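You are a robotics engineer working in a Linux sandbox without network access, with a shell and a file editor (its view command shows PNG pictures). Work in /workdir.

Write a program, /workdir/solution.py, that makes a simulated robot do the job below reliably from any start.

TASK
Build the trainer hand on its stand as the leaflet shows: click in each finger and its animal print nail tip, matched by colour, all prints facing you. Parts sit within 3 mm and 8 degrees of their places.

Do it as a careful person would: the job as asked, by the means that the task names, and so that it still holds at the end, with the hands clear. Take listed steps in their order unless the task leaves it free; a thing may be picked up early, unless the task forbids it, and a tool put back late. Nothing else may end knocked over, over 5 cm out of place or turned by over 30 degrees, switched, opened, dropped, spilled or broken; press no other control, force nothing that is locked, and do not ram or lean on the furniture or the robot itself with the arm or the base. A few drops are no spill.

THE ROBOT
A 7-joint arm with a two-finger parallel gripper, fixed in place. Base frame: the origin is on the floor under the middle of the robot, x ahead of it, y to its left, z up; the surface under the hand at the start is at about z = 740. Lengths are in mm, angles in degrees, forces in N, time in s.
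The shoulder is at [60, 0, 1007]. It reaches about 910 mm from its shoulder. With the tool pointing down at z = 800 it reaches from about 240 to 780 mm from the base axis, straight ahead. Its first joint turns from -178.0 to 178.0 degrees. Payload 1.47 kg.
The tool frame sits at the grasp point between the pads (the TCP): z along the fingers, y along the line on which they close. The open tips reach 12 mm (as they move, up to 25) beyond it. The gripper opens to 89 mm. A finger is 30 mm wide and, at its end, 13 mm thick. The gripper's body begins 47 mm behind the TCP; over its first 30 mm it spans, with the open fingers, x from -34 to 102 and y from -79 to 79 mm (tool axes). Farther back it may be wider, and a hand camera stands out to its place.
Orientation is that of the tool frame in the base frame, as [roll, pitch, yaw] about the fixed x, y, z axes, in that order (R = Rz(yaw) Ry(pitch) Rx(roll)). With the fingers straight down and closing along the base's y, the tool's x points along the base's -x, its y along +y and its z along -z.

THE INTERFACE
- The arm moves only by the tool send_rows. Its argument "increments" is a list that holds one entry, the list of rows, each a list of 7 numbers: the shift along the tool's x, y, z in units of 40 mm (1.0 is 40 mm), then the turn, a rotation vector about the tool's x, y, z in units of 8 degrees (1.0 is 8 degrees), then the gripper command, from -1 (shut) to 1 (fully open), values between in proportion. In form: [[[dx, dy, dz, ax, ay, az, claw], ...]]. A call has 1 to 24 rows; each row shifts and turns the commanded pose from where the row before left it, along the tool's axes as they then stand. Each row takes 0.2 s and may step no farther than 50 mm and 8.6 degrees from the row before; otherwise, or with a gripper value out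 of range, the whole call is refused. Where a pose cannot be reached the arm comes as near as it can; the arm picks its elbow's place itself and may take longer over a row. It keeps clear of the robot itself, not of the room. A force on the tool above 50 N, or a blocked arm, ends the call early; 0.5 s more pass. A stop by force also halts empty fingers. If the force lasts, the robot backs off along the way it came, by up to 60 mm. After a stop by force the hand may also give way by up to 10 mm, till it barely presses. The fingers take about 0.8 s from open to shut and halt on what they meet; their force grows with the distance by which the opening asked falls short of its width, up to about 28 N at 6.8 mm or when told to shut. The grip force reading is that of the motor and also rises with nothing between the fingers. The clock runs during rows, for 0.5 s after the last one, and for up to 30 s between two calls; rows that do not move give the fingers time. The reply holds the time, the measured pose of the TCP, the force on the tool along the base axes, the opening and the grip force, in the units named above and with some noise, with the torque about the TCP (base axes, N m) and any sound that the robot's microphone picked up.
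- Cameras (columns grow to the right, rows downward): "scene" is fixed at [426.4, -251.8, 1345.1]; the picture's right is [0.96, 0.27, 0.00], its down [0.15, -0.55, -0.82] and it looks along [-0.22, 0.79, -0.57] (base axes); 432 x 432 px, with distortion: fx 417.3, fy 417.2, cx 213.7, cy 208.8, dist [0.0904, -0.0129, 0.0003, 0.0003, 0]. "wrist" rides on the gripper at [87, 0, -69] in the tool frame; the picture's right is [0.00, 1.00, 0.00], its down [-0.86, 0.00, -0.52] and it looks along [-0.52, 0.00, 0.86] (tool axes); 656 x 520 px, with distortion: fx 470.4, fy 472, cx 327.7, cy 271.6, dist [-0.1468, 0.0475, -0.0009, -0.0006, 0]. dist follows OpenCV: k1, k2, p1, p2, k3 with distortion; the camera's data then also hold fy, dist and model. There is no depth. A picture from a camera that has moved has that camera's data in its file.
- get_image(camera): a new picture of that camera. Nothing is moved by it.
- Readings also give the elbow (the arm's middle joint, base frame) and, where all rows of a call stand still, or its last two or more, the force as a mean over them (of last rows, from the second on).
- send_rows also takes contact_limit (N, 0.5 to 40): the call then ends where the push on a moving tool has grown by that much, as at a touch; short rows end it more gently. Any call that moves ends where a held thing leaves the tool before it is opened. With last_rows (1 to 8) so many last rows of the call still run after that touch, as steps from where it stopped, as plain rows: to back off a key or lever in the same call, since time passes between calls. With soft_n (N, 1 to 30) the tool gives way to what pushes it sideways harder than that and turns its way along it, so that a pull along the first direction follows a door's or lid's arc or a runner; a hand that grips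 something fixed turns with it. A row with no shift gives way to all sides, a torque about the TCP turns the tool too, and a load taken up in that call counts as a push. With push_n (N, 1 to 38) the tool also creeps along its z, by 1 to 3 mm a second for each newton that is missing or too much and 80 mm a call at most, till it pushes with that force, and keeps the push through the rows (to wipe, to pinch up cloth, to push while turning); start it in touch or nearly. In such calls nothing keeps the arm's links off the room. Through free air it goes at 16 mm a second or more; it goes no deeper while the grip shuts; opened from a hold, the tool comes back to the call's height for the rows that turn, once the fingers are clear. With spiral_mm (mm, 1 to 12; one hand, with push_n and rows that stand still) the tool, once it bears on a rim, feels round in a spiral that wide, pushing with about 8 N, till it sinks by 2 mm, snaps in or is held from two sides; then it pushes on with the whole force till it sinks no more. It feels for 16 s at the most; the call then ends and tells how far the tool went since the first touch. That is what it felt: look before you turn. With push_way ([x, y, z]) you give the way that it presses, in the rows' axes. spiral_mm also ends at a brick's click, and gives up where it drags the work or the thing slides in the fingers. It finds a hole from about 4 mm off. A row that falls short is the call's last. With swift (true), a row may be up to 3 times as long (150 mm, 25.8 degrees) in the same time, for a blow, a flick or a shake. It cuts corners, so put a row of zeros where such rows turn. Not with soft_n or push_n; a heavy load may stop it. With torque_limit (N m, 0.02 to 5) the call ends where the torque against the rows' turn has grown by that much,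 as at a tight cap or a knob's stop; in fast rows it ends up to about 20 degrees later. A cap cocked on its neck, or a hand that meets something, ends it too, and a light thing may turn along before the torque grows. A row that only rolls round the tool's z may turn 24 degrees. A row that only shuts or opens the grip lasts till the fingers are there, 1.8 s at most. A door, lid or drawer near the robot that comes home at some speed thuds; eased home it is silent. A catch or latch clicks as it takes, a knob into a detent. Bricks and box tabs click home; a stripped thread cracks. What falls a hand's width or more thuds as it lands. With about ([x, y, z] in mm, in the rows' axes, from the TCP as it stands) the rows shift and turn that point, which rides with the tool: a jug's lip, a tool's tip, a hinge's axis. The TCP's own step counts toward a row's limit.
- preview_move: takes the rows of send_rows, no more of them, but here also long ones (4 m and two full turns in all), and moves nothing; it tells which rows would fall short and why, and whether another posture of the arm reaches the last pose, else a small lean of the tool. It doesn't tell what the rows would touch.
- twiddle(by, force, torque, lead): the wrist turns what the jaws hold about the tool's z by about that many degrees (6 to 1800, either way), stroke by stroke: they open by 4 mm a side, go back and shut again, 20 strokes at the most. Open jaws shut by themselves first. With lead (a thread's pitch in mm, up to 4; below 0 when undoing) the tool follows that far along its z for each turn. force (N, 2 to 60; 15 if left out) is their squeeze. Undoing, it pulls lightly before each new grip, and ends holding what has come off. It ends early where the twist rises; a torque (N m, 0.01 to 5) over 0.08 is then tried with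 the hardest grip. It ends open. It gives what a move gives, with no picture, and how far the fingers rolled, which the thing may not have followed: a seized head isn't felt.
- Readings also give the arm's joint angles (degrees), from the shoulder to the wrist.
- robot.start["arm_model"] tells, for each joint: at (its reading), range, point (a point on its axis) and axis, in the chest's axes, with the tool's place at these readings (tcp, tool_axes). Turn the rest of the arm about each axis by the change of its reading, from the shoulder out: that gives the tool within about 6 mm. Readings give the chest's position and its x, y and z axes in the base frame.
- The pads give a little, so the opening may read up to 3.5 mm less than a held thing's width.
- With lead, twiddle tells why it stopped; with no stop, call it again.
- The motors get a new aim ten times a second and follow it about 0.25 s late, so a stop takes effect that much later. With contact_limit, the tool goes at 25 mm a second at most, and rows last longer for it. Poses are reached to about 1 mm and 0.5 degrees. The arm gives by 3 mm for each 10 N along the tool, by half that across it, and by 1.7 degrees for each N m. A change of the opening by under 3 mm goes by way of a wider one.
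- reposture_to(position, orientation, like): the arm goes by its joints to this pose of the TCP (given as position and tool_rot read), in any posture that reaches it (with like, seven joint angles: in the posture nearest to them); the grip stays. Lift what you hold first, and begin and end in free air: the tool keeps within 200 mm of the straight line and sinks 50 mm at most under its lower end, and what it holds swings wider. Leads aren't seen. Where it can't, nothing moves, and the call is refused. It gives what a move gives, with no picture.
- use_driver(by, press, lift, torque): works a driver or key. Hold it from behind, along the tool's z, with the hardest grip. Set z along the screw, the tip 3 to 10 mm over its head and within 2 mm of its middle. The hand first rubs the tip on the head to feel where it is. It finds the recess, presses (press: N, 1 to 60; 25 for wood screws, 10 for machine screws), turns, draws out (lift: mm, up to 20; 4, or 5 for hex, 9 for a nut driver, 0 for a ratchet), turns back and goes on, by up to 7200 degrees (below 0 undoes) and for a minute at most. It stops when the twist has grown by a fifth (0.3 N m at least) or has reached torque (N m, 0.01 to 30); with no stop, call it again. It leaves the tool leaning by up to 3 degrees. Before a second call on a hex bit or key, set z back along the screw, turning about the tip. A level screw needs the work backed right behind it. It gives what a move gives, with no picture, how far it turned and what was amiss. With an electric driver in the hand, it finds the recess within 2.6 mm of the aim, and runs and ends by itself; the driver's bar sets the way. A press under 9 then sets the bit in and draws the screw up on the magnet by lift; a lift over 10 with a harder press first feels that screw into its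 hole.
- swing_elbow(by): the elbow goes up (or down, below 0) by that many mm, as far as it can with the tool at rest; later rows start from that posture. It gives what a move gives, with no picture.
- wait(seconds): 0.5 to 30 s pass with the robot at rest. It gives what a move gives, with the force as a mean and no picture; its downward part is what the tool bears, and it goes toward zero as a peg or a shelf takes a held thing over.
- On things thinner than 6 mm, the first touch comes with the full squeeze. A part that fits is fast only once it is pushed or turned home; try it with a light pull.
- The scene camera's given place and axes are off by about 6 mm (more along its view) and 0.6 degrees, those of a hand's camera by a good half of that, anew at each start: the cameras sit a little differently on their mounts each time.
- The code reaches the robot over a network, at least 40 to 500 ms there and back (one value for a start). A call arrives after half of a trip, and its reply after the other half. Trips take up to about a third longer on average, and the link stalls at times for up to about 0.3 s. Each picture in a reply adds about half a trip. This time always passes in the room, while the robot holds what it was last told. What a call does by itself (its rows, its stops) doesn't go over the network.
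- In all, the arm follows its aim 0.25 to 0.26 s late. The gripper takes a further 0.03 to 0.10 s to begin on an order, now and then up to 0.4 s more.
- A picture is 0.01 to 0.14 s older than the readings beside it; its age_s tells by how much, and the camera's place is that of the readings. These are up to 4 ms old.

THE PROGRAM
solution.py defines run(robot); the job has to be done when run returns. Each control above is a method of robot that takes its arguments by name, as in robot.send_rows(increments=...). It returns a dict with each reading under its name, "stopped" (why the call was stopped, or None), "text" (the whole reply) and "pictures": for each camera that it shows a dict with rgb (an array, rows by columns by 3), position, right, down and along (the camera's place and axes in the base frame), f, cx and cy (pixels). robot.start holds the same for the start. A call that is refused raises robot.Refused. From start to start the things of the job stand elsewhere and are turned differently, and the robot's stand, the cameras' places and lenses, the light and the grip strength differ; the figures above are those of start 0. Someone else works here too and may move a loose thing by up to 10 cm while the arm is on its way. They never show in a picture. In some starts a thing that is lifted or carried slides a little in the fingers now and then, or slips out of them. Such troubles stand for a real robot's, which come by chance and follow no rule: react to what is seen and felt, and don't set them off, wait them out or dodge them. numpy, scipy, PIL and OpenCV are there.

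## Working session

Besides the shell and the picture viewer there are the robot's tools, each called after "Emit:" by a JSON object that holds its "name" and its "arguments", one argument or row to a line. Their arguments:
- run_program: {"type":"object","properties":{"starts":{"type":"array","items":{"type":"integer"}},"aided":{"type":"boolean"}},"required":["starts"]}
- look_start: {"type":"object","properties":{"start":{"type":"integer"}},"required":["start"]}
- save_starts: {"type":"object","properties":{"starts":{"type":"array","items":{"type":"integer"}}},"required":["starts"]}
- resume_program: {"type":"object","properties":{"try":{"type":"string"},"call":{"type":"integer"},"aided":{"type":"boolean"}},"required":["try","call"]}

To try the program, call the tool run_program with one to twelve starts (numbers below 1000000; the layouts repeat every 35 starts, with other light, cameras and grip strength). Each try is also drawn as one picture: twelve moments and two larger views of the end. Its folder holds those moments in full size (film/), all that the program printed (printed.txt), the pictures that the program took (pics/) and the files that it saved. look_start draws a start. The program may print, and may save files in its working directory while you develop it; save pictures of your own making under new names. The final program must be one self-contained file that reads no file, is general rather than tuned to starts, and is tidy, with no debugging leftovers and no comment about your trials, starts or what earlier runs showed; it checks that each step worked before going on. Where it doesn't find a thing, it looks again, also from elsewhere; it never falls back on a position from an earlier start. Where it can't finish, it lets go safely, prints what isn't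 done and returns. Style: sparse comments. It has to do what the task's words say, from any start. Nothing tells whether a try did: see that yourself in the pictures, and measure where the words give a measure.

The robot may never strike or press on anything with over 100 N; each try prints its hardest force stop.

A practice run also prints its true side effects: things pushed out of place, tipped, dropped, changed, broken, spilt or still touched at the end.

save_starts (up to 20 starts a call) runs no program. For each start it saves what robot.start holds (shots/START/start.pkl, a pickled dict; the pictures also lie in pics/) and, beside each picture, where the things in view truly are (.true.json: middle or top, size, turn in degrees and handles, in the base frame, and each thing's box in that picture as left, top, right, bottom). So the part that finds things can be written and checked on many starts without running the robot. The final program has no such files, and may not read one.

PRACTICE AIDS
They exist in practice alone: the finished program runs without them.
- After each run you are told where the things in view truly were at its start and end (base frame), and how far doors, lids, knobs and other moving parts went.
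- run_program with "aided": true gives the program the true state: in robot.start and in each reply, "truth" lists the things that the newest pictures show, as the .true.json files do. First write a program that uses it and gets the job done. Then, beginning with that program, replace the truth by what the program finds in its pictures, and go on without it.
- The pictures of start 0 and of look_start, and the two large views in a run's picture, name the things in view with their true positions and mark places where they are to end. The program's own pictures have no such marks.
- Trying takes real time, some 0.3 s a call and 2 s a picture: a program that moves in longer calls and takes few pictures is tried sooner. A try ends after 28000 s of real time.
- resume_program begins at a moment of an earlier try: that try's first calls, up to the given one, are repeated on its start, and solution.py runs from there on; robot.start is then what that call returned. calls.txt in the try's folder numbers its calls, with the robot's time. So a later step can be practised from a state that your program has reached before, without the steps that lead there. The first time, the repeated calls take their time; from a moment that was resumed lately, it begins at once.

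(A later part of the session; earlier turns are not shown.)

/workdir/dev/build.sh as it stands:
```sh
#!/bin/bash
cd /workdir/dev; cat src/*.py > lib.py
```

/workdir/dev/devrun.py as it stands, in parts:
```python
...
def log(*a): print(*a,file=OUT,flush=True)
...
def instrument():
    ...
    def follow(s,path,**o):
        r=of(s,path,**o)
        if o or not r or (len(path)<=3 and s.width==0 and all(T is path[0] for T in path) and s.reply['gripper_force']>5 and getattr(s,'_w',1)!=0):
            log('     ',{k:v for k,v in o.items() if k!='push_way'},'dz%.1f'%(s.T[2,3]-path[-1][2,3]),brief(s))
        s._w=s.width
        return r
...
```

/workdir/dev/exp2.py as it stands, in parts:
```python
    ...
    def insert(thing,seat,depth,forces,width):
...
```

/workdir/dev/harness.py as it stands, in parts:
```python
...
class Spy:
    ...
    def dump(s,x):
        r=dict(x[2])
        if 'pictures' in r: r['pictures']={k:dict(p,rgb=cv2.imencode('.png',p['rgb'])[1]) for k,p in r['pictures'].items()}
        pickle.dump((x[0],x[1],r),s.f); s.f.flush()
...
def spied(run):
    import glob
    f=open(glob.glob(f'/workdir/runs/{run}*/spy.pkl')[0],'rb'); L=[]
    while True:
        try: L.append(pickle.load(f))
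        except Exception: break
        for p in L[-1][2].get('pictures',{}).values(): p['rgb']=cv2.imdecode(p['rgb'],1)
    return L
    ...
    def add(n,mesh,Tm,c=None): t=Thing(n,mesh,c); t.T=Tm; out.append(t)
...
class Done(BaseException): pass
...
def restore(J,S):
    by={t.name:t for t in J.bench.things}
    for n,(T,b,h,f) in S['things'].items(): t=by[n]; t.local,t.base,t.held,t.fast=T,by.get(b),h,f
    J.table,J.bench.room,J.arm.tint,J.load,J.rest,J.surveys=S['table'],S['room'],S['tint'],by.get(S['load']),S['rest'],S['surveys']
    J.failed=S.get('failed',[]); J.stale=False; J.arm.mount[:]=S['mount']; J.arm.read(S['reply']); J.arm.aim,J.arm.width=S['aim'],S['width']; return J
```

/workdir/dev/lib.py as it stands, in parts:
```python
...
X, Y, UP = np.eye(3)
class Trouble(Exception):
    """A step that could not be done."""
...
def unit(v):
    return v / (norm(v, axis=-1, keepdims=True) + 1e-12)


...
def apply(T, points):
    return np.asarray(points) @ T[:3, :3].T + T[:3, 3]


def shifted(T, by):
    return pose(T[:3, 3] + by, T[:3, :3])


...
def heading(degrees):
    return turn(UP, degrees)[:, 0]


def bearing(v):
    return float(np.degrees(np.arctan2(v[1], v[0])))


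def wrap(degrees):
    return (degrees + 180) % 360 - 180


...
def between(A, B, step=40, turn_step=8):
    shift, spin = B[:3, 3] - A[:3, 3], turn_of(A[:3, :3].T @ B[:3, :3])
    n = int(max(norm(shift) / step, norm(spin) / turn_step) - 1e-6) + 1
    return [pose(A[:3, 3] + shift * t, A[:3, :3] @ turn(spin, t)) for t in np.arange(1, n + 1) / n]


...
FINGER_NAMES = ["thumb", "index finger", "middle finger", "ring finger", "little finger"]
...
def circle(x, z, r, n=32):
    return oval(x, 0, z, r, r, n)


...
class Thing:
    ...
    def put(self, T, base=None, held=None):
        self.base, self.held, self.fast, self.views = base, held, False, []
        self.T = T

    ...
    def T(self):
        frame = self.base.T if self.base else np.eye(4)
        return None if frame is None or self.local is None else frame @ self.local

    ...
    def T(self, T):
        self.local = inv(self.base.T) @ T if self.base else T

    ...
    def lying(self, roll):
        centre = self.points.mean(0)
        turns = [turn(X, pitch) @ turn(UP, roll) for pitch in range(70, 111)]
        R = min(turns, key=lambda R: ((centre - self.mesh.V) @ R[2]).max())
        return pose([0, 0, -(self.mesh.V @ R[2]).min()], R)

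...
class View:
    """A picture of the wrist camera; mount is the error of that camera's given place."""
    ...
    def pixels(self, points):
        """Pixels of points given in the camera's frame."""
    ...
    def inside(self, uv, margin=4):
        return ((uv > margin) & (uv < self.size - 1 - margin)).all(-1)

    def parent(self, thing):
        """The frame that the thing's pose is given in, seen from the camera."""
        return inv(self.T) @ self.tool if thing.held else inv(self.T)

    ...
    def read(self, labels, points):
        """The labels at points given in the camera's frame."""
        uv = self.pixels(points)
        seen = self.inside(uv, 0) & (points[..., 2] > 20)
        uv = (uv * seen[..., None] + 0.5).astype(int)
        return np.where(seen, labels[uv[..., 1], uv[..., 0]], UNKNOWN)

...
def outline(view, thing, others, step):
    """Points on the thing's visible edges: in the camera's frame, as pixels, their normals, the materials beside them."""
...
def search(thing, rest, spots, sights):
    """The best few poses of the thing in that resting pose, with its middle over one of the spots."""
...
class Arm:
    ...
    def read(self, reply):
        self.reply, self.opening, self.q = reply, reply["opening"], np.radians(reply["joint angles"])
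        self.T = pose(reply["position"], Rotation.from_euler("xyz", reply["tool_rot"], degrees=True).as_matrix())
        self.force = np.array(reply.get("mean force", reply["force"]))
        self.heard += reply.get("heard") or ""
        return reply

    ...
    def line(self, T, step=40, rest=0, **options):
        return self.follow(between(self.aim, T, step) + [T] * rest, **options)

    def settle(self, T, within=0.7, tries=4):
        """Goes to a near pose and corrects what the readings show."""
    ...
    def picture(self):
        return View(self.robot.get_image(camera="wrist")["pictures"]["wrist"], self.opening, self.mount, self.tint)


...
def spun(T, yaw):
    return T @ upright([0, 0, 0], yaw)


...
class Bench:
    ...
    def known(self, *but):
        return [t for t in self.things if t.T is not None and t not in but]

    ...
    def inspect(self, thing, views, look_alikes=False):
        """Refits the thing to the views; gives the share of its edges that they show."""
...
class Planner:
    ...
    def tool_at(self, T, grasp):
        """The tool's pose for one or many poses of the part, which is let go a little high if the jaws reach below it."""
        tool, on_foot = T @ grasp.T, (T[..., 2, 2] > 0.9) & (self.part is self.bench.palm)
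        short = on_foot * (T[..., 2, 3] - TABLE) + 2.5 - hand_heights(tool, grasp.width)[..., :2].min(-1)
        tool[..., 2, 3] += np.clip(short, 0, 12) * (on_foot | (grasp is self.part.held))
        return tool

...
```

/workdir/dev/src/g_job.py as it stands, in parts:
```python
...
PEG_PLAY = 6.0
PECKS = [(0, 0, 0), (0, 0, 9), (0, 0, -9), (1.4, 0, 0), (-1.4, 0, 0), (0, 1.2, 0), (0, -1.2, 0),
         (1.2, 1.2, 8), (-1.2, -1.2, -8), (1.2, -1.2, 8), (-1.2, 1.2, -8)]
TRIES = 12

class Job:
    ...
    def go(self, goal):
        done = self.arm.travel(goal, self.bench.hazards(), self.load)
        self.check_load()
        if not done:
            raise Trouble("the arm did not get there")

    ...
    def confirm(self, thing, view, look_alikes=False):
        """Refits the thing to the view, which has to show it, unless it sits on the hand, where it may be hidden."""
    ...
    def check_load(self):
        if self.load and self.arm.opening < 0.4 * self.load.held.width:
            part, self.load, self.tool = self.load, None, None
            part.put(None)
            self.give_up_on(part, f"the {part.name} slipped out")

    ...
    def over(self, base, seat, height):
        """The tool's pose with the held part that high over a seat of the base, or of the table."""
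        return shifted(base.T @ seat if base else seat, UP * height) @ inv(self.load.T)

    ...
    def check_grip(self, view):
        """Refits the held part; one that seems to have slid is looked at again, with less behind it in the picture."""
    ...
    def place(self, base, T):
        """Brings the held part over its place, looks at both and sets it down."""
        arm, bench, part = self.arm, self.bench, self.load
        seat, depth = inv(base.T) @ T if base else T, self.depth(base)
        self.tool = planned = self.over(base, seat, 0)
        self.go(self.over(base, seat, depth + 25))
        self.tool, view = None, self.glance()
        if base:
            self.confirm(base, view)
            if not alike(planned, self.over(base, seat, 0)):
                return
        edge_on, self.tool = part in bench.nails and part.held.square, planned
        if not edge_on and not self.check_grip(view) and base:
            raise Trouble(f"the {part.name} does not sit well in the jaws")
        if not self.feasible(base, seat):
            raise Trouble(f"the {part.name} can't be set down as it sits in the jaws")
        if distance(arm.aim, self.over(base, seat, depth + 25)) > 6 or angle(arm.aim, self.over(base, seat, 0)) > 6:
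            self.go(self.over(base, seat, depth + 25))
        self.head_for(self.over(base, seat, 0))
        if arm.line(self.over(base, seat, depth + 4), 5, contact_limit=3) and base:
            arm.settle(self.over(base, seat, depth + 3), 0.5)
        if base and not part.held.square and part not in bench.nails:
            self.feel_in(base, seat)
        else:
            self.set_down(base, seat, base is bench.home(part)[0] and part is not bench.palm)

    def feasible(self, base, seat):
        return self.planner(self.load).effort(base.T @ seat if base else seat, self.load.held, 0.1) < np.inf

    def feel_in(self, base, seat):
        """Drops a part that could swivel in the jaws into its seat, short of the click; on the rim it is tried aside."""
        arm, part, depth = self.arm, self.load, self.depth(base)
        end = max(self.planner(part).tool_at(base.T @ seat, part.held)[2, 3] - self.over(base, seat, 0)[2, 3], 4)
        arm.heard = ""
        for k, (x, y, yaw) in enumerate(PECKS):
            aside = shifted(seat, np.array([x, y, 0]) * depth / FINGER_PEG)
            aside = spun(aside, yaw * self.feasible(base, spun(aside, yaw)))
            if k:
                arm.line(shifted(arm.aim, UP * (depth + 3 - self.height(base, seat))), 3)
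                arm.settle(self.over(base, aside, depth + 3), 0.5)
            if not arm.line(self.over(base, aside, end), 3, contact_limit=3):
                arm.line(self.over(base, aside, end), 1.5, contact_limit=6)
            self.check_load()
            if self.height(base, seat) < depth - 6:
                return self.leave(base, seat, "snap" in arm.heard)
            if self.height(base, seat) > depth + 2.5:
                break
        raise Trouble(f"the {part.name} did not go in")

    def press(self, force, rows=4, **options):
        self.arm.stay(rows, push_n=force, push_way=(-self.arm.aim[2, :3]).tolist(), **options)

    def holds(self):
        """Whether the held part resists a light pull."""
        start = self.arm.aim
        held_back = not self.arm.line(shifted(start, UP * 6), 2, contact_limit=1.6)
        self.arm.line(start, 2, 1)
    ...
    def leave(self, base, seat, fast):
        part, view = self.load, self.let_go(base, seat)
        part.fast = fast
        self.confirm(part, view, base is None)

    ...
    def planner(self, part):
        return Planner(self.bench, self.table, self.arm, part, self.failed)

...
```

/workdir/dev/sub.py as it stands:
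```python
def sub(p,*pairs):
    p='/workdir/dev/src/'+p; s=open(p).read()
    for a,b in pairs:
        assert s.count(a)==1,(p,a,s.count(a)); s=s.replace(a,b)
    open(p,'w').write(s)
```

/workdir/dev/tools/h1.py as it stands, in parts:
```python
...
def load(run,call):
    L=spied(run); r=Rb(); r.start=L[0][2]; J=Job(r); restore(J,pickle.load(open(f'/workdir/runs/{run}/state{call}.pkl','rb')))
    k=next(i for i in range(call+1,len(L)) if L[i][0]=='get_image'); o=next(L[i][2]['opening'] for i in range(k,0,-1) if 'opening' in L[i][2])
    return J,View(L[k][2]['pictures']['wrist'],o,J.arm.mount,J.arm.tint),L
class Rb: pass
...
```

```bash
cd /workdir/dev; ALL=1 W=130 /tmp/lg 022_start113 184 420 | grep -v locate | grep -v -E "cl[36] dz[5-9].*o16.8|see#.* palm" | cut -c1-120 | head -64; /tmp/om 4 022_start113:19,21,23,25
```

```text
184:PLACE index palm @683s call 457
 see#29 index 0.67 d[0.1 0 -0.1] r[0.3 0 0.4] held
 cl3 dz0.3 689s p[281.7, 423.9, 950.1] o16.8 
210: !! TROUBLE the index did not go in 785s p[284.0, 422.8, 945.1] o16.8 stop4 the force on the
211:PLACE index holder @787s call 538
 see#30 holder 0.91 d[0 0.2 -1.5] r[-0.2 -0.2 -0.4] 
 see#31 index 0.77 d[0.1 0 0.1] r[-1.0 -0.1 1.3] held
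 cl3 dz-0.7 800s p[287.2, 583.3, 829.6] o16.8 
 cl3 dz0.9 821s p[283.2, 584.3, 818.2] o16.8 
 see#32 index 0.95 d[-1.8 -2.9 0.3] r[1.0 -0.5 1.3] 
 plan index [palm t0 w11 c0.0] 0.3s
222:TAKE index @825s call 564
 see#33 index 0.75 d[-0.8 -1.1 0.1] r[-1.1 0.5 9.9] 
 plan index [palm t0 w11 c0.0] 0.1s
 cl3 dz1.2 840s p[296.6, 597.7, 836.3] o30.6 
  dz-0.5 847s p[295.8, 599.6, 833.6] o10.9 
227:PLACE index palm @849s call 578
 see#35 index 0.84 d[-0.4 -0.1 1.2] r[0 0.5 -0.1] held
 cl3 dz-0.3 860s p[270.7, 403.5, 971.2] o10.9 
 cl3 dz1.4 864s p[270.3, 402.2, 953.9] o10.9 
 cl3 dz4.1 865s p[270.4, 402.2, 952.6] o10.9 stop2 the force on the, heard: snap
 see#37 index 0.83 d[0 0.1 -0.1] r[0.1 -0.4 0.6] 
 plan little [table t91 w20 c0.3, palm t47 w18 c0.0] 1.6s
236:TAKE little @869s call 591
 see#38 little 0.81 d[-0.3 -0.1 -0.2] r[-0.6 0.3 -6.7] 
 plan little [table t90 w20 c0.3, palm t46 w18 c0.0] 2.0s
 cl3 dz1.8 887s p[451.6, 561.9, 769.8] o39.5 
  dz0.3 892s p[450.8, 560.6, 767.3] o17.8 
241:PLACE little @894s call 603
 see#39 little 0.62 d[0.4 -0.2 -0.4] r[0 2.6 -3.4] held
 cl3 dz-0.5 907s p[402.2, 268.1, 771.1] o17.8 
 cl3 dz1.6 908s p[401.7, 267.9, 767.2] o17.8 stop2 the force on the
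 see#40 little 0.80 d[0.8 0.2 -1.0] r[-1.0 -0.9 -6.3] 
 plan little [palm t51 w18 c0.0] 0.7s
247:TAKE little @913s call 613
 see#41 little 0.87 d[-0.1 0.1 0.2] r[-0.3 0.1 -1.3] 
 plan little [palm t51 w18 c0.0] 0.8s
 cl3 dz0.9 925s p[429.7, 261.1, 772.8] o37.5 
  dz0.0 932s p[430.0, 260.1, 770.9] o16.9 
252:PLACE little palm @934s call 626
253: !! TROUBLE the little slipped out 939s p[388.7, 305.5, 961.7] o0.1 stopped: the held thing left the tool; the comma
254:SURVEY @941s call 630
 see#41 holder 0.74 d[-2.2 -1.3 0.2] r[0.2 0.3 1.7] 
 see#41 tip holder 0.72 d[1.6 0.1 0.2] r[0 0 0] 
 see#41 middle 0.91 d[0.4 0.7 1.0] r[0 -0.2 -0.5] 
 see#41 ring 0.85 d[0.2 0.6 0.9] r[-0.2 -0.6 -1.6] 
 plan little [table t101 w18 c0.3, palm t51 w18 c0.0] 2.5s
262:TAKE little @955s call 641
 see#42 little 0.80 d[0.5 -0.7 -2.0] r[1.0 0.6 4.6] 
 plan little [table t101 w18 c0.3, palm t51 w17 c0.0] 1.8s
 cl3 dz0.2 979s p[607.7, 205.4, 768.2] o38.2 
  dz-0.1 986s p[607.8, 204.9, 766.9] o17.7 
267:PLACE little @988s call 653
 see#43 little 0.69 d[0.1 0.1 -0.7] r[0.3 -0.7 2.0] held
 cl3 dz1.2 995s p[418.9, 252.6, 773.9] o17.7 
 cl3 dz0.8 997s p[418.3, 250.9, 767.5] o17.7 stop2 the force on the
 see#44 little 0.76 d[-0.5 0.2 -0.7] r[0.2 -0.7 0.9] 
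 plan little [palm t57 w18 c0.0] 0.6s
273:TAKE little @1001s call 661
 see#45 little 0.86 d[-0.2 0.4 -1.1] r[-0.3 0.9 -0.3] 
 plan little [palm t62 w17 c0.0] 0.5s
 cl3 dz-0.9 1014s p[423.6, 246.8, 771.0] o38.2 
  dz-0.6 1021s p[423.8, 246.8, 770.3] o16.8 
278:PLACE little palm @1023s call 675
```

View /tmp/m.jpg

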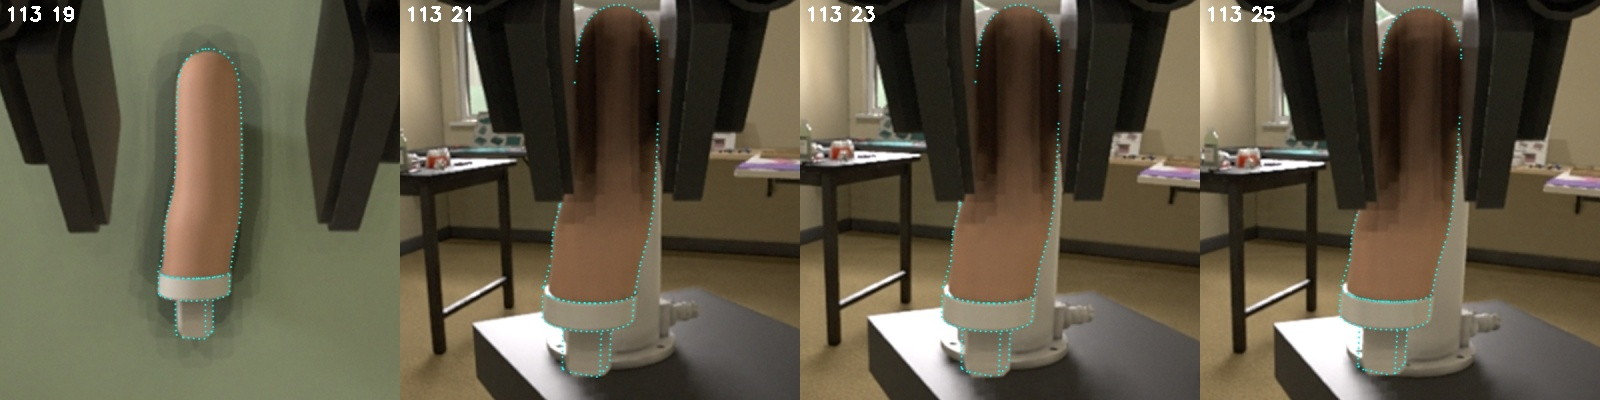

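```bash
cd /workdir/dev; /tmp/py - <<'E'
from sub import sub
s=open('src/g_job.py').read()
a=s.index('    def feel_in(self'); b=s.index('    def press(self')
s=s[:a]+'''    def feel_in(self, base, seat):
        """Wiggles a part that could swivel in the jaws into its seat, to be dropped there short of the click."""
        arm, part, depth = self.arm, self.load, self.depth(base)
        end = max(self.planner(part).tool_at(base.T @ seat, part.held)[2, 3] - self.over(base, seat, 0)[2, 3], 4)
        twists = [yaw * self.feasible(base, spun(seat, yaw)) for yaw in (0, 6, 12, 12, 6, 0, -6, -12, -12, -6)]
        for k, offset in enumerate((0 * X, Y, -Y, X, -X)):
            aside = shifted(seat, offset * depth / 6)
            if k:
                arm.line(shifted(arm.aim, UP * (depth + 3 - self.height(base, seat))), 3)
                arm.settle(self.over(base, aside, depth + 3), 0.5)
            arm.line(self.over(base, aside, end), 3, contact_limit=3)
            for way in (1, -1, 1):
                height, path = self.height(base, seat), [arm.aim]
                if not max(depth - 7, end + 1) < height < depth + 2.5:
                    break
                for i, z in enumerate(np.arange(height, end, -0.35)):
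                    fade = min((z - end) / 5, 1)
                    wiggled = spun(shifted(aside, heading(75 * i * way) * fade * depth / 10), twists[i * way % 10] * fade)
                    path += between(path[-1], self.over(base, wiggled, z))
                arm.follow(path[1:], contact_limit=8)
            self.check_load()
            if not depth - 6 < self.height(base, seat) < depth + 2.5:
                break
        if self.height(base, seat) > depth - 6:
            raise Trouble(f"the {part.name} did not go in")

'''+s[b:]
open('src/g_job.py','w').write(s)
sub('g_job.py',('''            self.feel_in(base, seat)
''','''            self.feel_in(base, seat)
            self.leave(base, seat, False)
'''),
('''PECKS = [(0, 0, 0), (0, 0, 9), (0, 0, -9), (1.4, 0, 0), (-1.4, 0, 0), (0, 1.2, 0), (0, -1.2, 0),
         (1.2, 1.2, 8), (-1.2, -1.2, -8), (1.2, -1.2, 8), (-1.2, 1.2, -8)]
''',''))
E
./build.sh; cat > exp8.py <<'E'
import devrun
from devrun import *
of=Job.feel_in; N=[0]
def feel_in(s,base,seat):
    A=s.arm; p=s.load
    for e in [(1.5,0,0),(0,1.5,0),(0,0,12),(-1,-1,-12),(0,-2.5,8),(0,0,0)]:
        S=spun(shifted(seat,[e[0],e[1],0]),e[2]); n0=A.robot.n; A.heard=''
        A.line(s.over(base,S,17),5); A.settle(s.over(base,S,16),0.5)
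        try: of(s,base,S); r='IN'
        except Trouble as t: r='FAIL'
        log('EXP',p.name,base.name,e,r,'calls',A.robot.n-n0,A.heard)
        if e==(0,0,0): break
        A.line(shifted(A.aim,UP*15),4); A.line(s.over(base,seat,38),10,2); v=A.picture(); s.confirm(base,v); s.check_grip(v); s.go(s.over(base,seat,38))
    N[0]+=1
    if N[0]>=2: raise Done()
Job.feel_in=feel_in
def run(robot):
    try: devrun.run(robot)
    except Done: pass
E
sed -i "s/if o or not r or/if o: s.peak=[v for k,v in s.reply.items() if k.startswith('hardest')]\n        if o or not r or/; s/'dz%.1f'%(s.T\[2,3\]-path\[-1\]\[2,3\]),brief(s))/'dz%.1f'%(s.T[2,3]-path[-1][2,3]),*(['pk',str(s.peak[0])[:5]] if o and s.peak else []),brief(s))/" devrun.py; echo "import sys; sys.path.insert(0,'/workdir/dev')
from exp8 import run" > ../solution.py;  ALL=1 W=130 /tmp/lg 022_start113 278 600 | grep -v locate | grep -E "^[0-9]+:|plan zeb" | tail -42 | cut -c1-110
```

```text
278:PLACE little palm @1023s call 675
287:TAKE little @1051s call 693
297:TAKE ring @1079s call 711
302:PLACE ring palm @1098s call 723
311:TAKE middle @1123s call 739
316:PLACE middle palm @1140s call 748
325:TAKE leopardN @1165s call 765
330:PLACE leopardN thumb @1188s call 779
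341:TAKE cheetahN @1213s call 792
346:PLACE cheetahN little @1238s call 806
 plan zebraN [index t0 w3 c0.0] 0.5s
357:TAKE zebraN @1262s call 823
 plan zebraN [index t0 w3 c0.0] 0.3s
363:SURVEY @1290s call 838
367:CHECK_HAND @1306s call 850
 plan zebraN [] 0.1s
374:TAKE snakeN @1329s call 856
379:PLACE snakeN ring @1361s call 868
 plan zebraN [] 0.2s
391:TAKE tigerN @1385s call 884
396:PLACE tigerN middle @1409s call 897
 plan zebraN [] 0.1s
407:SURVEY @1435s call 913
 plan zebraN [] 0.1s
412:SURVEY @1456s call 925
 plan zebraN [] 0.2s
417:SURVEY @1480s call 936
 plan zebraN [] 0.2s
422:SURVEY @1503s call 947
 plan zebraN [] 0.2s
427:SURVEY @1526s call 958
 plan zebraN [] 0.1s
432:SURVEY @1549s call 969
436:CHECK_HAND @1572s call 980
447:END real 1914s cpu 308s
```

Emit:
{"name": "run_program", "arguments": {
  "starts": [113,101],
  "aided": true
}}

```text
start 113: the program ran to its end; ended at 757 s after 388 calls; force stops 0; side effects: ph index is still touched; picture: runs/023_start113/film.png
truly, at the start (base frame, mm): hand stand middle [295.0, 373.0, 761.0], turned -46.0 degrees; trainer palm middle [229.0, 489.0, 802.0], turned 46.0 degrees; trainer thumb middle [145.0, 376.0, 750.0], turned 156.0 degrees; leopard nail tip middle [518.0, 302.0, 771.0], turned -62.0 degrees; trainer index finger middle [344.0, 466.0, 750.0], turned 61.0 degrees; zebra nail tip middle [468.0, 395.0, 771.0], turned -62.0 degrees; trainer middle finger middle [328.0, 574.0, 789.0], turned -45.0 degrees; tiger nail tip middle [535.0, 271.0, 771.0], turned -62.0 degrees; trainer ring finger middle [422.0, 480.0, 786.0], turned -45.0 degrees; snake nail tip middle [501.0, 333.0, 771.0], turned -62.0 degrees; trainer little finger middle [444.0, 559.0, 749.0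], turned -87.0 degrees; cheetah nail tip middle [484.0, 364.0, 771.0], turned -62.0 degrees
truly, at the end (base frame, mm): hand stand middle [294.0, 373.0, 761.0], turned -46.0 degrees; trainer palm middle [283.0, 382.0, 820.0], turned -41.0 degrees; trainer thumb middle [245.0, 416.0, 861.0], turned -41.0 degrees; leopard nail tip middle [518.0, 302.0, 771.0], turned -62.0 degrees; trainer index finger middle [269.0, 396.0, 912.0], turned -31.0 degrees; zebra nail tip middle [468.0, 395.0, 771.0], turned -62.0 degrees; trainer middle finger middle [328.0, 574.0, 789.0], turned -45.0 degrees; tiger nail tip middle [535.0, 271.0, 771.0], turned -62.0 degrees; trainer ring finger middle [422.0, 480.0, 786.0], turned -45.0 degrees; snake nail tip middle [501.0, 333.0, 771.0], turned -62.0 degrees; trainer little finger middle [444.0, 559.0, 749.0], turned -87.0 degrees; cheetah nail tip middle [484.0, 364.0, 771.0], turned -62.0 degrees; finger holder middle [359.0, 543.0, 750.0], turned -45.0 degrees; tip holder middle [501.0, 333.0, 750.0], turned -62.0 degrees; trainer hand leaflet middle [586.0, 702.0, 873.0], turned -43.0 degrees

start 101: the program ran to its end; ended at 911 s after 380 calls; force stops 0; side effects: ph index is still touched; picture: runs/023_start101/film.png
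truly, at the start (base frame, mm): hand stand middle [120.0, 399.0, 761.0], turned -176.0 degrees; trainer palm middle [149.0, 600.0, 802.0], turned 58.0 degrees; trainer thumb middle [210.0, 495.0, 750.0], turned 52.0 degrees; leopard nail tip middle [295.0, 193.0, 771.0], turned -48.0 degrees; trainer index finger middle [391.0, 551.0, 750.0], turned -122.0 degrees; zebra nail tip middle [224.0, 271.0, 771.0], turned -48.0 degrees; trainer middle finger middle [312.0, 584.0, 789.0], turned -54.0 degrees; tiger nail tip middle [319.0, 167.0, 771.0], turned -48.0 degrees; trainer ring finger middle [390.0, 477.0, 786.0], turned -54.0 degrees; snake nail tip middle [271.0, 219.0, 771.0], turned -48.0 degrees; trainer little finger middle [292.0, 390.0, 749.0], turned 39.0 degrees; cheetah nail tip middle [248.0, 245.0, 771.0], turned -48.0 degrees; tip holder middle [272.0, 219.0, 750.0], turned -48.0 degrees; finger holder middle [338.0, 548.0, 750.0], turned -54.0 degrees; purple stacking jar middle [578.0, 98.0, 756.0], turned 135.0 degrees; tower lid middle [642.0, 175.0, 747.0], turned 135.0 degrees
truly, at the end (base frame, mm): hand stand middle [120.0, 397.0, 761.0], turned 152.0 degrees; trainer palm middle [106.0, 403.0, 820.0], turned -23.0 degrees; trainer thumb middle [59.0, 423.0, 860.0], turned -22.0 degrees; leopard nail tip middle [295.0, 193.0, 771.0], turned -48.0 degrees; trainer index finger middle [88.0, 412.0, 909.0], turned -24.0 degrees; zebra nail tip middle [224.0, 271.0, 771.0], turned -48.0 degrees; trainer middle finger middle [312.0, 584.0, 789.0], turned -54.0 degrees; tiger nail tip middle [319.0, 167.0, 771.0], turned -48.0 degrees; trainer ring finger middle [390.0, 477.0, 786.0], turned -54.0 degrees; snake nail tip middle [271.0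, 219.0, 771.0], turned -48.0 degrees; trainer little finger middle [292.0, 390.0, 749.0], turned 39.0 degrees; cheetah nail tip middle [248.0, 245.0, 771.0], turned -48.0 degrees; finger holder middle [338.0, 548.0, 750.0], turned -54.0 degrees; tip holder middle [272.0, 219.0, 750.0], turned -48.0 degrees
Setback: the palm did not go in
Setback: the palm did not go in
Setback: the palm did not go in
```

```bash
cd /workdir/dev; cat > /tmp/ex.py <<'E'
import re,sys
for r in sys.argv[1:]:
    s=''
    for l in open('/workdir/runs/%s/out.txt'%r):
        a=re.search(r"\{'(contact_limit|push_n)': ([\d.]+)(, 'spiral)?.*? dz(-?[\d.]+)( pk +([\d.]+))?",l)
        if a: s+=' %s%s%s=%s%s'%(a.group(1)[0],a.group(2),'S'*bool(a.group(3)),a.group(4),'(%s)'%a.group(6) if a.group(6) else '!'*('stopped' in l))
        if re.match('EXP|PLACE|  !!',l):
            if '=' in s and not l.startswith('PLACE'): print(s)
            s=''; print(l.strip()[:70])
        if 'see#' in l and ('held' in l or 'palm' in l): s+=' '+re.sub(r'.*see#\d+ (\w\w).*? d','\\1',l.strip()).replace(' held','').replace('0.','.')
E
/tmp/py /tmp/ex.py 023_start113 023_start101
```

```text
PLACE palm stand @84s call 28
PLACE thumb palm @132s call 53
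 pa[.1 -1.3 .9] r[.2 .1 .0] th[-3.3 1.1 .2] r[-2.9 -2.2 1.8] c3=1.1 c3=8.3! c8=0.6
EXP thumb palm (1.5, 0, 0) IN calls 5
 pa[.2 -.1 .1] r[-.1 .1 .8] th[.0 .0 -.0] r[.0 .0 .6] c3=0.1
EXP thumb palm (0, 1.5, 0) IN calls 7
 pa[-.1 -.2 -.4] r[-.0 -.1 -.2] th[-.0 .0 -.0] r[.0 -.1 .7] c3=1.0
EXP thumb palm (0, 0, 12) IN calls 7
 pa[-1.4 -.3 .2] r[.0 -.0 1.7] th[.0 .0 -.0] r[-.0 -.2 1.1] c3=9.4! c8=0.8
EXP thumb palm (-1, -1, -12) IN calls 9
 pa[1.1 .7 -.1] r[-.0 .0 -2.5] th[.4 .1 -.4] r[.6 -.9 .9] c3=9.6! c8=7.4! c8=8.3! c8=7.7! c3=-0.4
EXP thumb palm (0, -2.5, 8) IN calls 12
 pa[-.2 -.4 .1] r[.1 -.1 4.0] th[-1.0 .4 .7] r[-2.3 -1.1 -.6] c3=0.9
EXP thumb palm (0, 0, 0) IN calls 7
PLACE index finger @320s call 164
PLACE index finger palm @370s call 189
 pa[-.1 -.3 .1] r[-.0 .0 .2] in[.1 .8 1.0] r[-1.0 -1.9 .3] c3=-0.3 c3=7.9! c8=5.9! c8=5.8! c8=6.1! c3=8.1! c8=6.0! c8=6.1! c8=5.9! c3=7.6! c8=7.4! c8=7.3! c8=7.2! c3=7.8! c8=7.5! c8=7.5! c8=7.2! c3=7.3! c8=6.7! c8=6.9! c8=7.0!
EXP index finger palm (1.5, 0, 0) FAIL calls 44
 pa[1.5 .1 -.0] r[-.0 .0 -3.4] in[-1.4 .1 .7] r[-4.2 -1.9 1.0] c3=7.7! c8=7.9! c8=7.6! c8=7.7! c3=7.9! c8=7.5! c8=7.9! c8=7.4! c3=7.8! c8=6.0! c8=5.6! c8=5.7! c3=7.4! c8=6.5! c8=6.0! c8=6.0! c3=8.1! c8=5.9! c8=5.8! c8=5.6!
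EXP index finger palm (0, 1.5, 0) FAIL calls 43
 pa[.3 .8 -.2] r[.0 .1 -3.0] in[-.0 -.2 .1] r[-.0 .0 1.4] c3=6.7! c8=6.7! c8=6.7! c8=6.6! c3=8.3! c8=5.9! c8=6.7! c8=6.1! c3=8.1! c8=6.1! c8=6.0! c8=5.9! c3=8.2! c8=6.7! c8=6.9! c8=6.2! c3=6.8! c8=6.3! c8=6.2! c8=6.4!
EXP index finger palm (0, 0, 12) FAIL calls 46
 pa[.0 -.5 -.0] r[.0 -.1 .7] in[-.2 -.0 .4] r[-.8 -.2 .7] c3=0.2
EXP index finger palm (-1, -1, -12) IN calls 4
 pa[-.5 .2 -.1] r[-.0 -.0 1.3] in[-.0 .0 .0] r[.1 .0 .7] c3=8.2! c8=5.8! c8=6.6! c8=6.3! c3=7.0! c8=6.3! c8=6.4! c8=6.6! c3=8.1! c8=7.8! c8=6.1! c8=2.5
EXP index finger palm (0, -2.5, 8) IN calls 27
 pa[-1.1 -1.9 .0] r[.0 .0 6.0] in[-.6 -.2 .3] r[-1.1 .2 3.3] c3=4.8! c8=1.8 c8=1.8 c8=1.9
EXP index finger palm (0, 0, 0) IN calls 7
PLACE palm stand @90s call 28
 pa[-.2 .2 -.7] r[-.0 -.2 .1] c3=-0.6 c3=25.3! p8S=-20.3 p1=0.1
!! TROUBLE the palm did not go in 124s p[121.5, 395.7, 876.0] f[ 0.2  
PLACE palm stand @158s call 53
 pa[-1.3 -.2 4.7] r[.2 .6 -.1] pa[-1.3 -.1 4.7] r[.2 .6 -.1] c3=-0.1 c3=28.4! p8S=0.4 p1=0.0
!! TROUBLE the palm did not go in 220s p[122.9, 399.8, 904.1] f[-0.7 -
PLACE palm stand @257s call 80
 pa[-1.2 .7 .2] r[-1.2 1.5 .1] pa[-1.3 .8 .3] r[-1.2 1.5 .2] c3=-0.6 c3=25.5! p8S=1.8 p1=1.1
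!! TROUBLE the palm did not go in 324s p[121.2, 394.7, 904.4] f[0.1 1.
PLACE palm @359s call 110
PLACE palm stand @431s call 132
PLACE thumb palm @526s call 173
 pa[-.4 -.8 .8] r[.3 -.2 -.6] th[-.1 .1 .5] r[-1.8 2.1 3.2] c3=-0.3 c3=9.0! c8=-0.2
EXP thumb palm (1.5, 0, 0) IN calls 9
 pa[.2 -.5 .0] r[.0 -.1 -1.1] th[1.0 -.0 -.7] r[2.6 -.6 -1.7] c3=0.0
EXP thumb palm (0, 1.5, 0) IN calls 4
 pa[.2 .3 -.0] r[-.0 .0 -.5] th[-.0 .1 -.0] r[.1 -.1 -.1] c3=6.3! c8=1.0
EXP thumb palm (0, 0, 12) IN calls 4
 pa[-.2 -.2 -.1] r[-.0 .0 3.3] th[-.6 .1 .6] r[-2.9 -.1 .6] c3=6.0! c8=1.2
EXP thumb palm (-1, -1, -12) IN calls 8
 pa[.3 .4 -.1] r[.0 .0 -3.4] th[.2 .1 -.5] r[-.1 -.1 -.8] c3=9.1! c8=-0.8
EXP thumb palm (0, -2.5, 8) IN calls 7
 pa[-.7 -.1 .0] r[-.0 -.0 3.6] th[-.1 .0 .4] r[-.1 -.5 .3] c3=1.2
EXP thumb palm (0, 0, 0) IN calls 4
PLACE index finger @712s call 270
PLACE index finger palm @758s call 295
 pa[-.5 -.1 .2] r[.1 -.1 -.2] in[.1 1.0 .4] r[.8 -.9 .9] c3=-0.1 c3=-0.1
EXP index finger palm (1.5, 0, 0) IN calls 7
 pa[.9 .3 .2] r[-.0 -.1 -.0] in[-.1 -.1 .1] r[-.4 -.2 1.3] c3=8.4! c8=-0.3
EXP index finger palm (0, 1.5, 0) IN calls 8
 pa[.5 .4 -.1] r[.0 -.0 -1.3] in[.1 .1 -.1] r[.3 -.1 -.3] c3=0.4
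EXP index finger palm (0, 0, 12) IN calls 7
 pa[-.9 -.3 -.1] r[-.0 -.0 -.5] in[-.0 .0 .0] r[-.0 -.0 .5] c3=9.1! c8=4.5! c8=1.9 c8=0.9
EXP index finger palm (-1, -1, -12) IN calls 10
 pa[.0 -1.1 .2] r[-.0 .1 6.2] in[.4 .0 -.6] r[3.1 -1.1 -3.6] c3=8.8! c8=8.8! c8=8.5! c8=8.7! c3=8.5! c8=0.5
EXP index finger palm (0, -2.5, 8) IN calls 19
 pa[-.3 -.4 -.2] r[.0 -.0 3.5] in[-.4 .4 .7] r[-4.0 .1 -.4] c3=0.4
EXP index finger palm (0, 0, 0) IN calls 7
```

```bash
cd /workdir/dev; ALL=1 W=170 /tmp/lg 023_start101 | grep -E -v "locate.*(N|holder|middle|ring|little|index|thumb) |see#.* (holder|middle|ring|little|index|thumb) " | sed -n 2,52p | cut -c1-150
```

```text
 locate stand [123 400 761], -33, [0.00 0.00 1.00], None
 locate palm [149 601 802], 58, [0.00 0.00 1.00], None
 see#1 stand 0.78 d[-1.0 0 -1.0] r[0 0.0 0.5] 
 shut_in [] 9s
 plan palm [stand t0 w23 c0.0] 0.5s
20:TAKE palm @58s call 16
 see#3 palm 0.64 d[0.1 -0.5 -0.4] r[0 0 0] 
 plan palm [stand t0 w23 c0.0] 0.2s
 cl3 dz1.0 83s p[156.0, 613.0, 859.5] o43.1 
  dz-0.4 88s p[156.9, 612.9, 857.1] o25.6 
25:PLACE palm stand @90s call 28
 see#4 stand 0.96 d[0.1 -0.2 -0.3] r[0 0 0.2] 
 see#5 palm 0.67 d[-0.2 0.2 -0.7] r[0 -0.2 0.1] held
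 cl3 dz-0.6 98s p[121.1, 399.2, 901.3] o25.6 
 cl3 dz25.3 104s p[119.0, 400.0, 896.2] o25.6 stop4 the force on the
 push_n: 8, spiral_mm: 3 dz-20.3 122s p[121.6, 396.2, 875.9] o25.3 the tool went since the first touch: [2.3, -3.5, 0.4]
 push_n: 1 dz0.1 124s p[121.5, 395.7, 876.0] o25.3 
32: !! TROUBLE the palm did not go in 124s p[121.5, 395.7, 876.0] o25.3 
33:SURVEY palm @127s call 40
 see#5 stand 0.83 d[-0.1 0.9 0] r[0 0 -0.4] 
 see#6 stand 0.95 d[0.2 -0.8 -0.3] r[0 0 0.3] 
49:PLACE palm stand @158s call 53
 see#7 stand 0.90 d[0 0.0 -0.1] r[0 0 -0.2] 
 see#8 palm 0.63 d[-1.3 -0.2 4.7] r[0.2 0.6 -0.1] held
 see#9 palm 0.63 d[-1.3 -0.1 4.7] r[0.2 0.6 -0.1] held
 cl3 dz-0.1 197s p[122.0, 398.5, 906.2] o24.1 
 cl3 dz28.4 201s p[120.2, 399.1, 903.7] o24.1 stop2 the force on the
 push_n: 8, spiral_mm: 3 dz0.4 219s p[122.0, 401.1, 904.1] o23.9 the tool went since the first touch: [2.0, 1.3, 0.5]
 push_n: 1 dz0.0 220s p[122.9, 399.8, 904.1] o23.9 
57: !! TROUBLE the palm did not go in 220s p[122.9, 399.8, 904.1] o23.9 
58:SURVEY palm @223s call 67
 see#9 stand 0.72 d[-0.3 0.6 0] r[0 0 -0.3] 
 see#10 stand 0.98 d[0.3 -0.5 -0.2] r[0 0 0.1] 
73:PLACE palm stand @257s call 80
 see#11 stand 0.92 d[-0.2 -0.2 0.1] r[0 0.0 -0.2] 
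 see#12 palm 0.63 d[-1.2 0.7 0.2] r[-1.2 1.5 0.1] held
 see#13 palm 0.64 d[-1.3 0.8 0.3] r[-1.2 1.5 0.2] held
 cl3 dz-0.6 296s p[121.0, 398.7, 906.4] o23.9 
 cl3 dz25.5 305s p[119.8, 399.1, 901.5] o23.9 stop4 the force on the
 push_n: 8, spiral_mm: 3 dz1.8 322s p[121.6, 396.1, 903.3] o22.9 the tool went since the first touch: [1.6, -3.0, 1.9]
 push_n: 1 dz1.1 324s p[121.2, 394.7, 904.4] o21.7 
81: !! TROUBLE the palm did not go in 324s p[121.2, 394.7, 904.4] o21.7 
82:SURVEY palm @326s call 97
 see#13 stand 0.85 d[0.2 0.7 0.2] r[0 0 4.7] 
 see#14 stand 0.99 d[0.1 -0.4 -0.1] r[0 0 -0.1] 
96:PLACE palm @359s call 110
 see#15 palm 0.64 d[-2.8 -0.7 2.9] r[1.0 2.8 -0.2] held
 see#16 palm 0.61 d[-2.8 -0.6 2.9] r[1.0 2.9 -0.1] held
 cl3 dz0.1 397s p[73.6, 604.2, 870.4] o21.7 
 cl3 dz1.7 398s p[74.5, 604.5, 866.0] o21.7 
 cl3 dz5.7 400s p[74.4, 604.2, 866.0] o21.7 stop2 the force on the
```

```bash
cd /workdir/dev; ls -la ../runs/023_start113/spy.pkl ../runs/022_start113/spy.pkl; grep -n -E "see#.*index|^(TAKE|PLACE) index" ../runs/023_start113/out.txt | head -12; cat > /tmp/e6.py <<'E'
import sys; sys.path.insert(0,'/tmp')
from h1 import *
ims=[];ims2=[]
run='023_start113'
import re
calls=[int(m.group(1)) for m in re.finditer(r'(?:TAKE|PLACE) index.*call (\d+)',open('/workdir/runs/%s/out.txt'%run).read())]
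for c in calls[:4]:
    J,v,L=load(run,c); B=J.bench; p=B.fingers[1]
    s=B.inspect(p,[v],True); print(c,s,p.T[2,:3])
    c=v.pixels(apply(v.parent(p)@p.T,[0,0,-4])).astype(int)
    im=cv2.resize(v.rgb[c[1]-40:c[1]+40,c[0]-40:c[0]+40],None,fx=5,fy=5,interpolation=cv2.INTER_CUBIC); im=np.clip(im*1.3,0,255).astype(np.uint8); ims.append(im[::-1,::-1,::-1].copy())
    for u in outline(v,p,B.known(),2)[1]: cv2.circle(im,tuple(((u-c+40+.5)*5).astype(int).tolist()),1,(0,255,255),-1)
    ims2.append(im[::-1,::-1,::-1])
cv2.imwrite('/tmp/m.jpg',np.vstack([np.hstack(ims),np.hstack(ims2)]))
E
/tmp/py /tmp/e6.py
```

```text
-rw-r--r-- 1 agent agent 39145967 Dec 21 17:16 ../runs/022_start113/spy.pkl
-rw-r--r-- 1 agent agent 12762776 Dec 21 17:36 ../runs/023_start113/spy.pkl
82:TAKE index finger @287s call 148
83:   see#26 index finger 0.91 d[-0.2 0.2 -0.8] r[-5.9 0.2 1.8] 
87:PLACE index finger @320s call 164
88:   see#27 index finger 0.72 d[0.5 -0.8 -0.6] r[-1.1 -0.9 0.5] held
91:   see#28 index finger 0.97 d[-0.0 0.9 -1.3] r[6.6 1.2 -33.3] 
93:TAKE index finger @342s call 175
94:   see#29 index finger 0.91 d[0.4 0.2 -0.9] r[0.1 0.6 9.0] 
98:PLACE index finger palm @370s call 189
100:   see#31 index finger 0.66 d[0.1 0.8 1.0] r[-1.0 -1.9 0.3] held
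124:   see#33 index finger 0.63 d[-1.4 0.1 0.7] r[-4.2 -1.9 1.0] held
147:   see#35 index finger 0.65 d[-0.0 -0.2 0.1] r[-0.0 0.0 1.4] held
170:   see#37 index finger 0.68 d[-0.2 -0.0 0.4] r[-0.8 -0.2 0.7] held
148 0.9117647058823529 [0.08 1.   0.05]
164 0.7166666666666667 [-0.07 -0.88  0.47]Traceback (most recent call last):
  File "/tmp/e6.py", line 11, in <module>
    im=cv2.resize(v.rgb[c[1]-40:c[1]+40,c[0]-40:c[0]+40],None,fx=5,fy=5,interpolation=cv2.INTER_CUBIC); im=np.clip(im*1.3,0,255).astype(np.uint8); ims.append(im[::-1,::-1,::-1].copy())
cv2.error: OpenCV(4.12.0) /io/opencv/modules/imgproc/src/resize.cpp:4208: error: (-215:Assertion failed) !ssize.empty() in function 'resize'
```

```bash
cd /workdir/dev; sed -i 's/c=v.pixels(apply(v.parent(p)@p.T,\[0,0,-4\])).astype(int)/c=np.clip(v.pixels(apply(v.parent(p)@p.T,[0,0,-4])).astype(int),40,v.size-41)/' /tmp/e6.py; /tmp/py /tmp/e6.py
```

```text
148 0.9117647058823529 [0.08 1.   0.05]
164 0.7166666666666667 [-0.07 -0.88  0.47]
175 0.9054054054054054 [-0.34  0.94 -0.07]
189 0.6596638655462185 [ 0.21 -0.64 -0.74]
```

View /tmp/m.jpg

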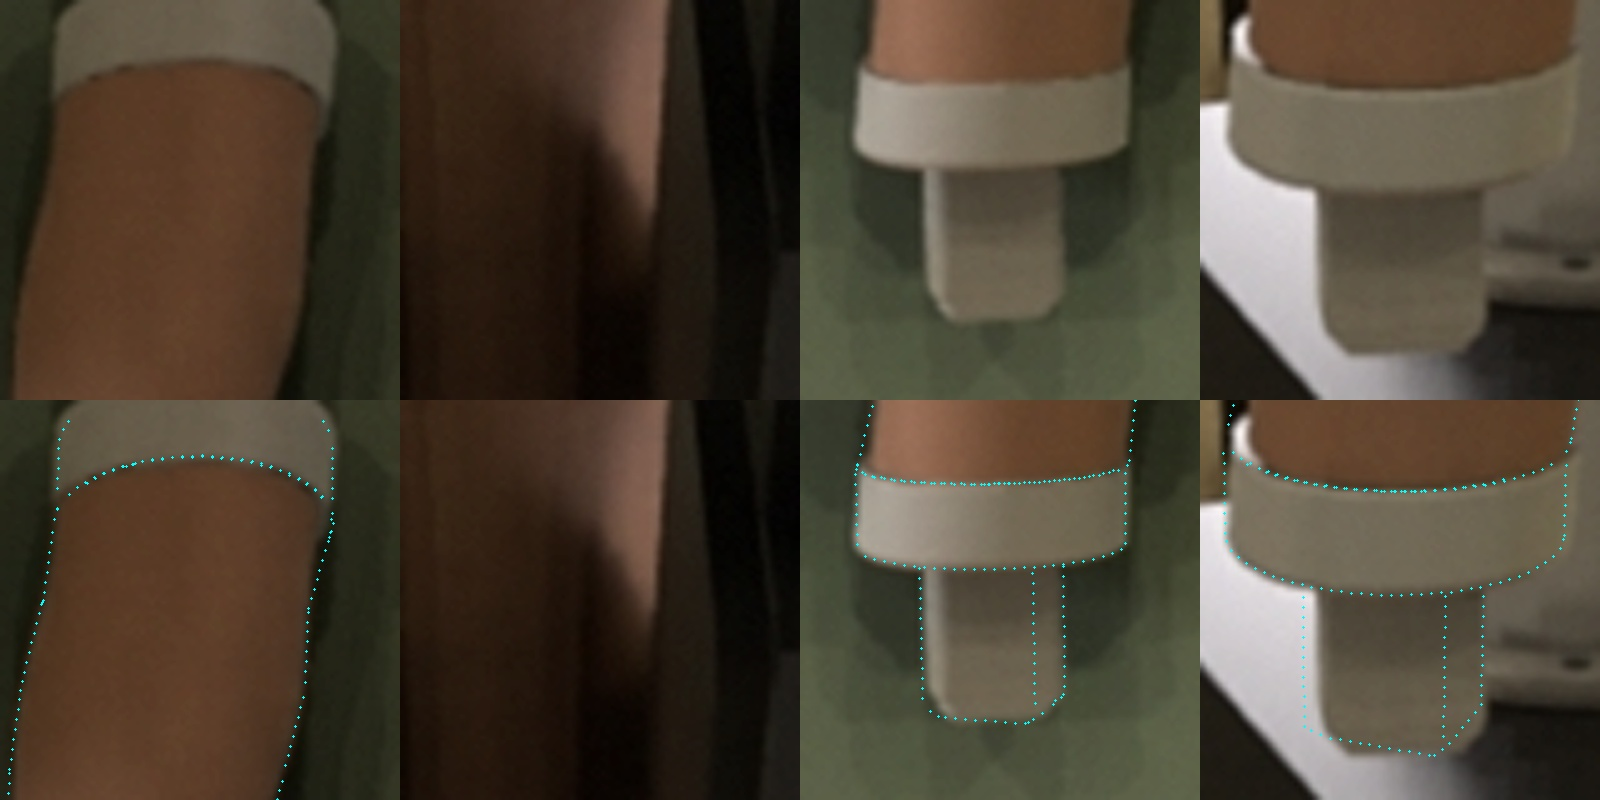

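```bash
cd /workdir/dev; cat > /tmp/e7.py <<'E'
import sys,os,glob,re; sys.path.insert(0,'/tmp')
from h1 import *
D=[]
for f in sorted(glob.glob('/workdir/runs/0[12]*/spy.pkl')):
    run=f.split('/')[3]
    if run<'018' or not os.path.exists('/workdir/runs/%s/out.txt'%run): continue
    L=spied(run); seen=set()
    for m in re.finditer(r'TAKE (thumb|index finger|little finger|ring finger|middle finger) .*call (\d+)',open('/workdir/runs/%s/out.txt'%run).read()):
        call=int(m.group(2))
        try:
            r=Rb(); r.start=L[0][2]; J=Job(r); restore(J,pickle.load(open(f'/workdir/runs/{run}/state{call}.pkl','rb')))
            p=J.bench.fingers[FINGER_NAMES.index(m.group(1))]
            first=p.name not in seen; seen.add(p.name)
            if p.standing: continue
            k=next(i for i in range(call+1,len(L)) if L[i][0]=='get_image'); o=next(L[i][2]['opening'] for i in range(k,0,-1) if 'opening' in L[i][2])
        except Exception as e: continue
        D.append((run,first,p.colour,p.T,L[k][2]['pictures']['wrist'],o,J.arm.mount,J.arm.tint))
pickle.dump(D,open('/tmp/lying.pkl','wb')); print(len(D),sum(d[1] for d in D))
E
/tmp/py /tmp/e7.py; cat > /tmp/e8.py <<'E'
from harness import *
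D=pickle.load(open('/tmp/lying.pkl','rb')); B=Bench(); ims=[]
for run,first,c,T,pic,o,mount,tint in D:
    if not first: continue
    v=View(pic,o,mount,tint); p=B.fingers[c]
    for f in B.fingers: f.put(None)
    p.put(T); s=B.inspect(p,[v],True)
    eye=apply(inv(p.T),v.T[:3,3])
    roll=lambda u:round(wrap(bearing(u)-90))
    u=v.pixels(apply(v.parent(p)@p.T,[0,0,-4]))
    print(run,c,'%.2f'%s,'survey',roll(T[2,:3]),'close',roll(p.T[2,:3]),'view',roll(eye),'el',round(np.degrees(np.arcsin(unit(eye)[2]))))
    if not v.inside(u,36) or unit(eye)[2]>.6: continue
    u=u.astype(int); im=cv2.resize(v.rgb[u[1]-32:u[1]+32,u[0]-32:u[0]+32],None,fx=4,fy=4,interpolation=cv2.INTER_CUBIC); im=np.clip(im*(170/np.percentile(im,90)),0,255).astype(np.uint8)[::-1,::-1,::-1].copy()
    cv2.putText(im,'%s c%d %d'%(run[9:],c,roll(eye)),(3,15),0,.5,(255,255,255),1); ims.append(im)
ims+=[ims[0]*0]*(-len(ims)%6)
cv2.imwrite('/tmp/m.jpg',np.vstack([np.hstack(ims[i:i+6]) for i in range(0,len(ims),6)]))
E
/tmp/py /tmp/e8.py
```

```text
40 20
018_start14 0 0.81 survey -7 close 7 view 9 el 8
018_start14 4 0.85 survey 4 close 4 view 1 el 7
019_start101 0 0.91 survey 4 close 8 view 11 el 10
019_start101 1 0.78 survey -3 close -7 view 29 el 1
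019_start101 4 0.83 survey 6 close 6 view 4 el 1
019_start99 4 0.81 survey 5 close 11 view 12 el -5
019_start99 1 0.89 survey -4 close -15 view -13 el -17
019_start99 0 0.77 survey 10 close 14 view 23 el 31
020_start109 0 0.82 survey 0 close -7 view -5 el 8
020_start109 1 0.86 survey -7 close -10 view -18 el -47
020_start109 4 0.77 survey -1 close -42 view -38 el -28
020_start111 1 0.72 survey -7 close -9 view -46 el 7
020_start111 0 0.85 survey -76 close -77 view -85 el 38
022_start113 0 0.87 survey 4 close 5 view 7 el 14
022_start113 1 0.93 survey -2 close -6 view -4 el 30
022_start113 4 0.81 survey 2 close 9 view 20 el -30
023_start101 0 0.88 survey 0 close -7 view -5 el 1
023_start101 1 0.74 survey -4 close -6 view 29 el 0
023_start113 0 0.89 survey 4 close -7 view -4 el 15
023_start113 1 0.91 survey -3 close -5 view -3 el 29
```

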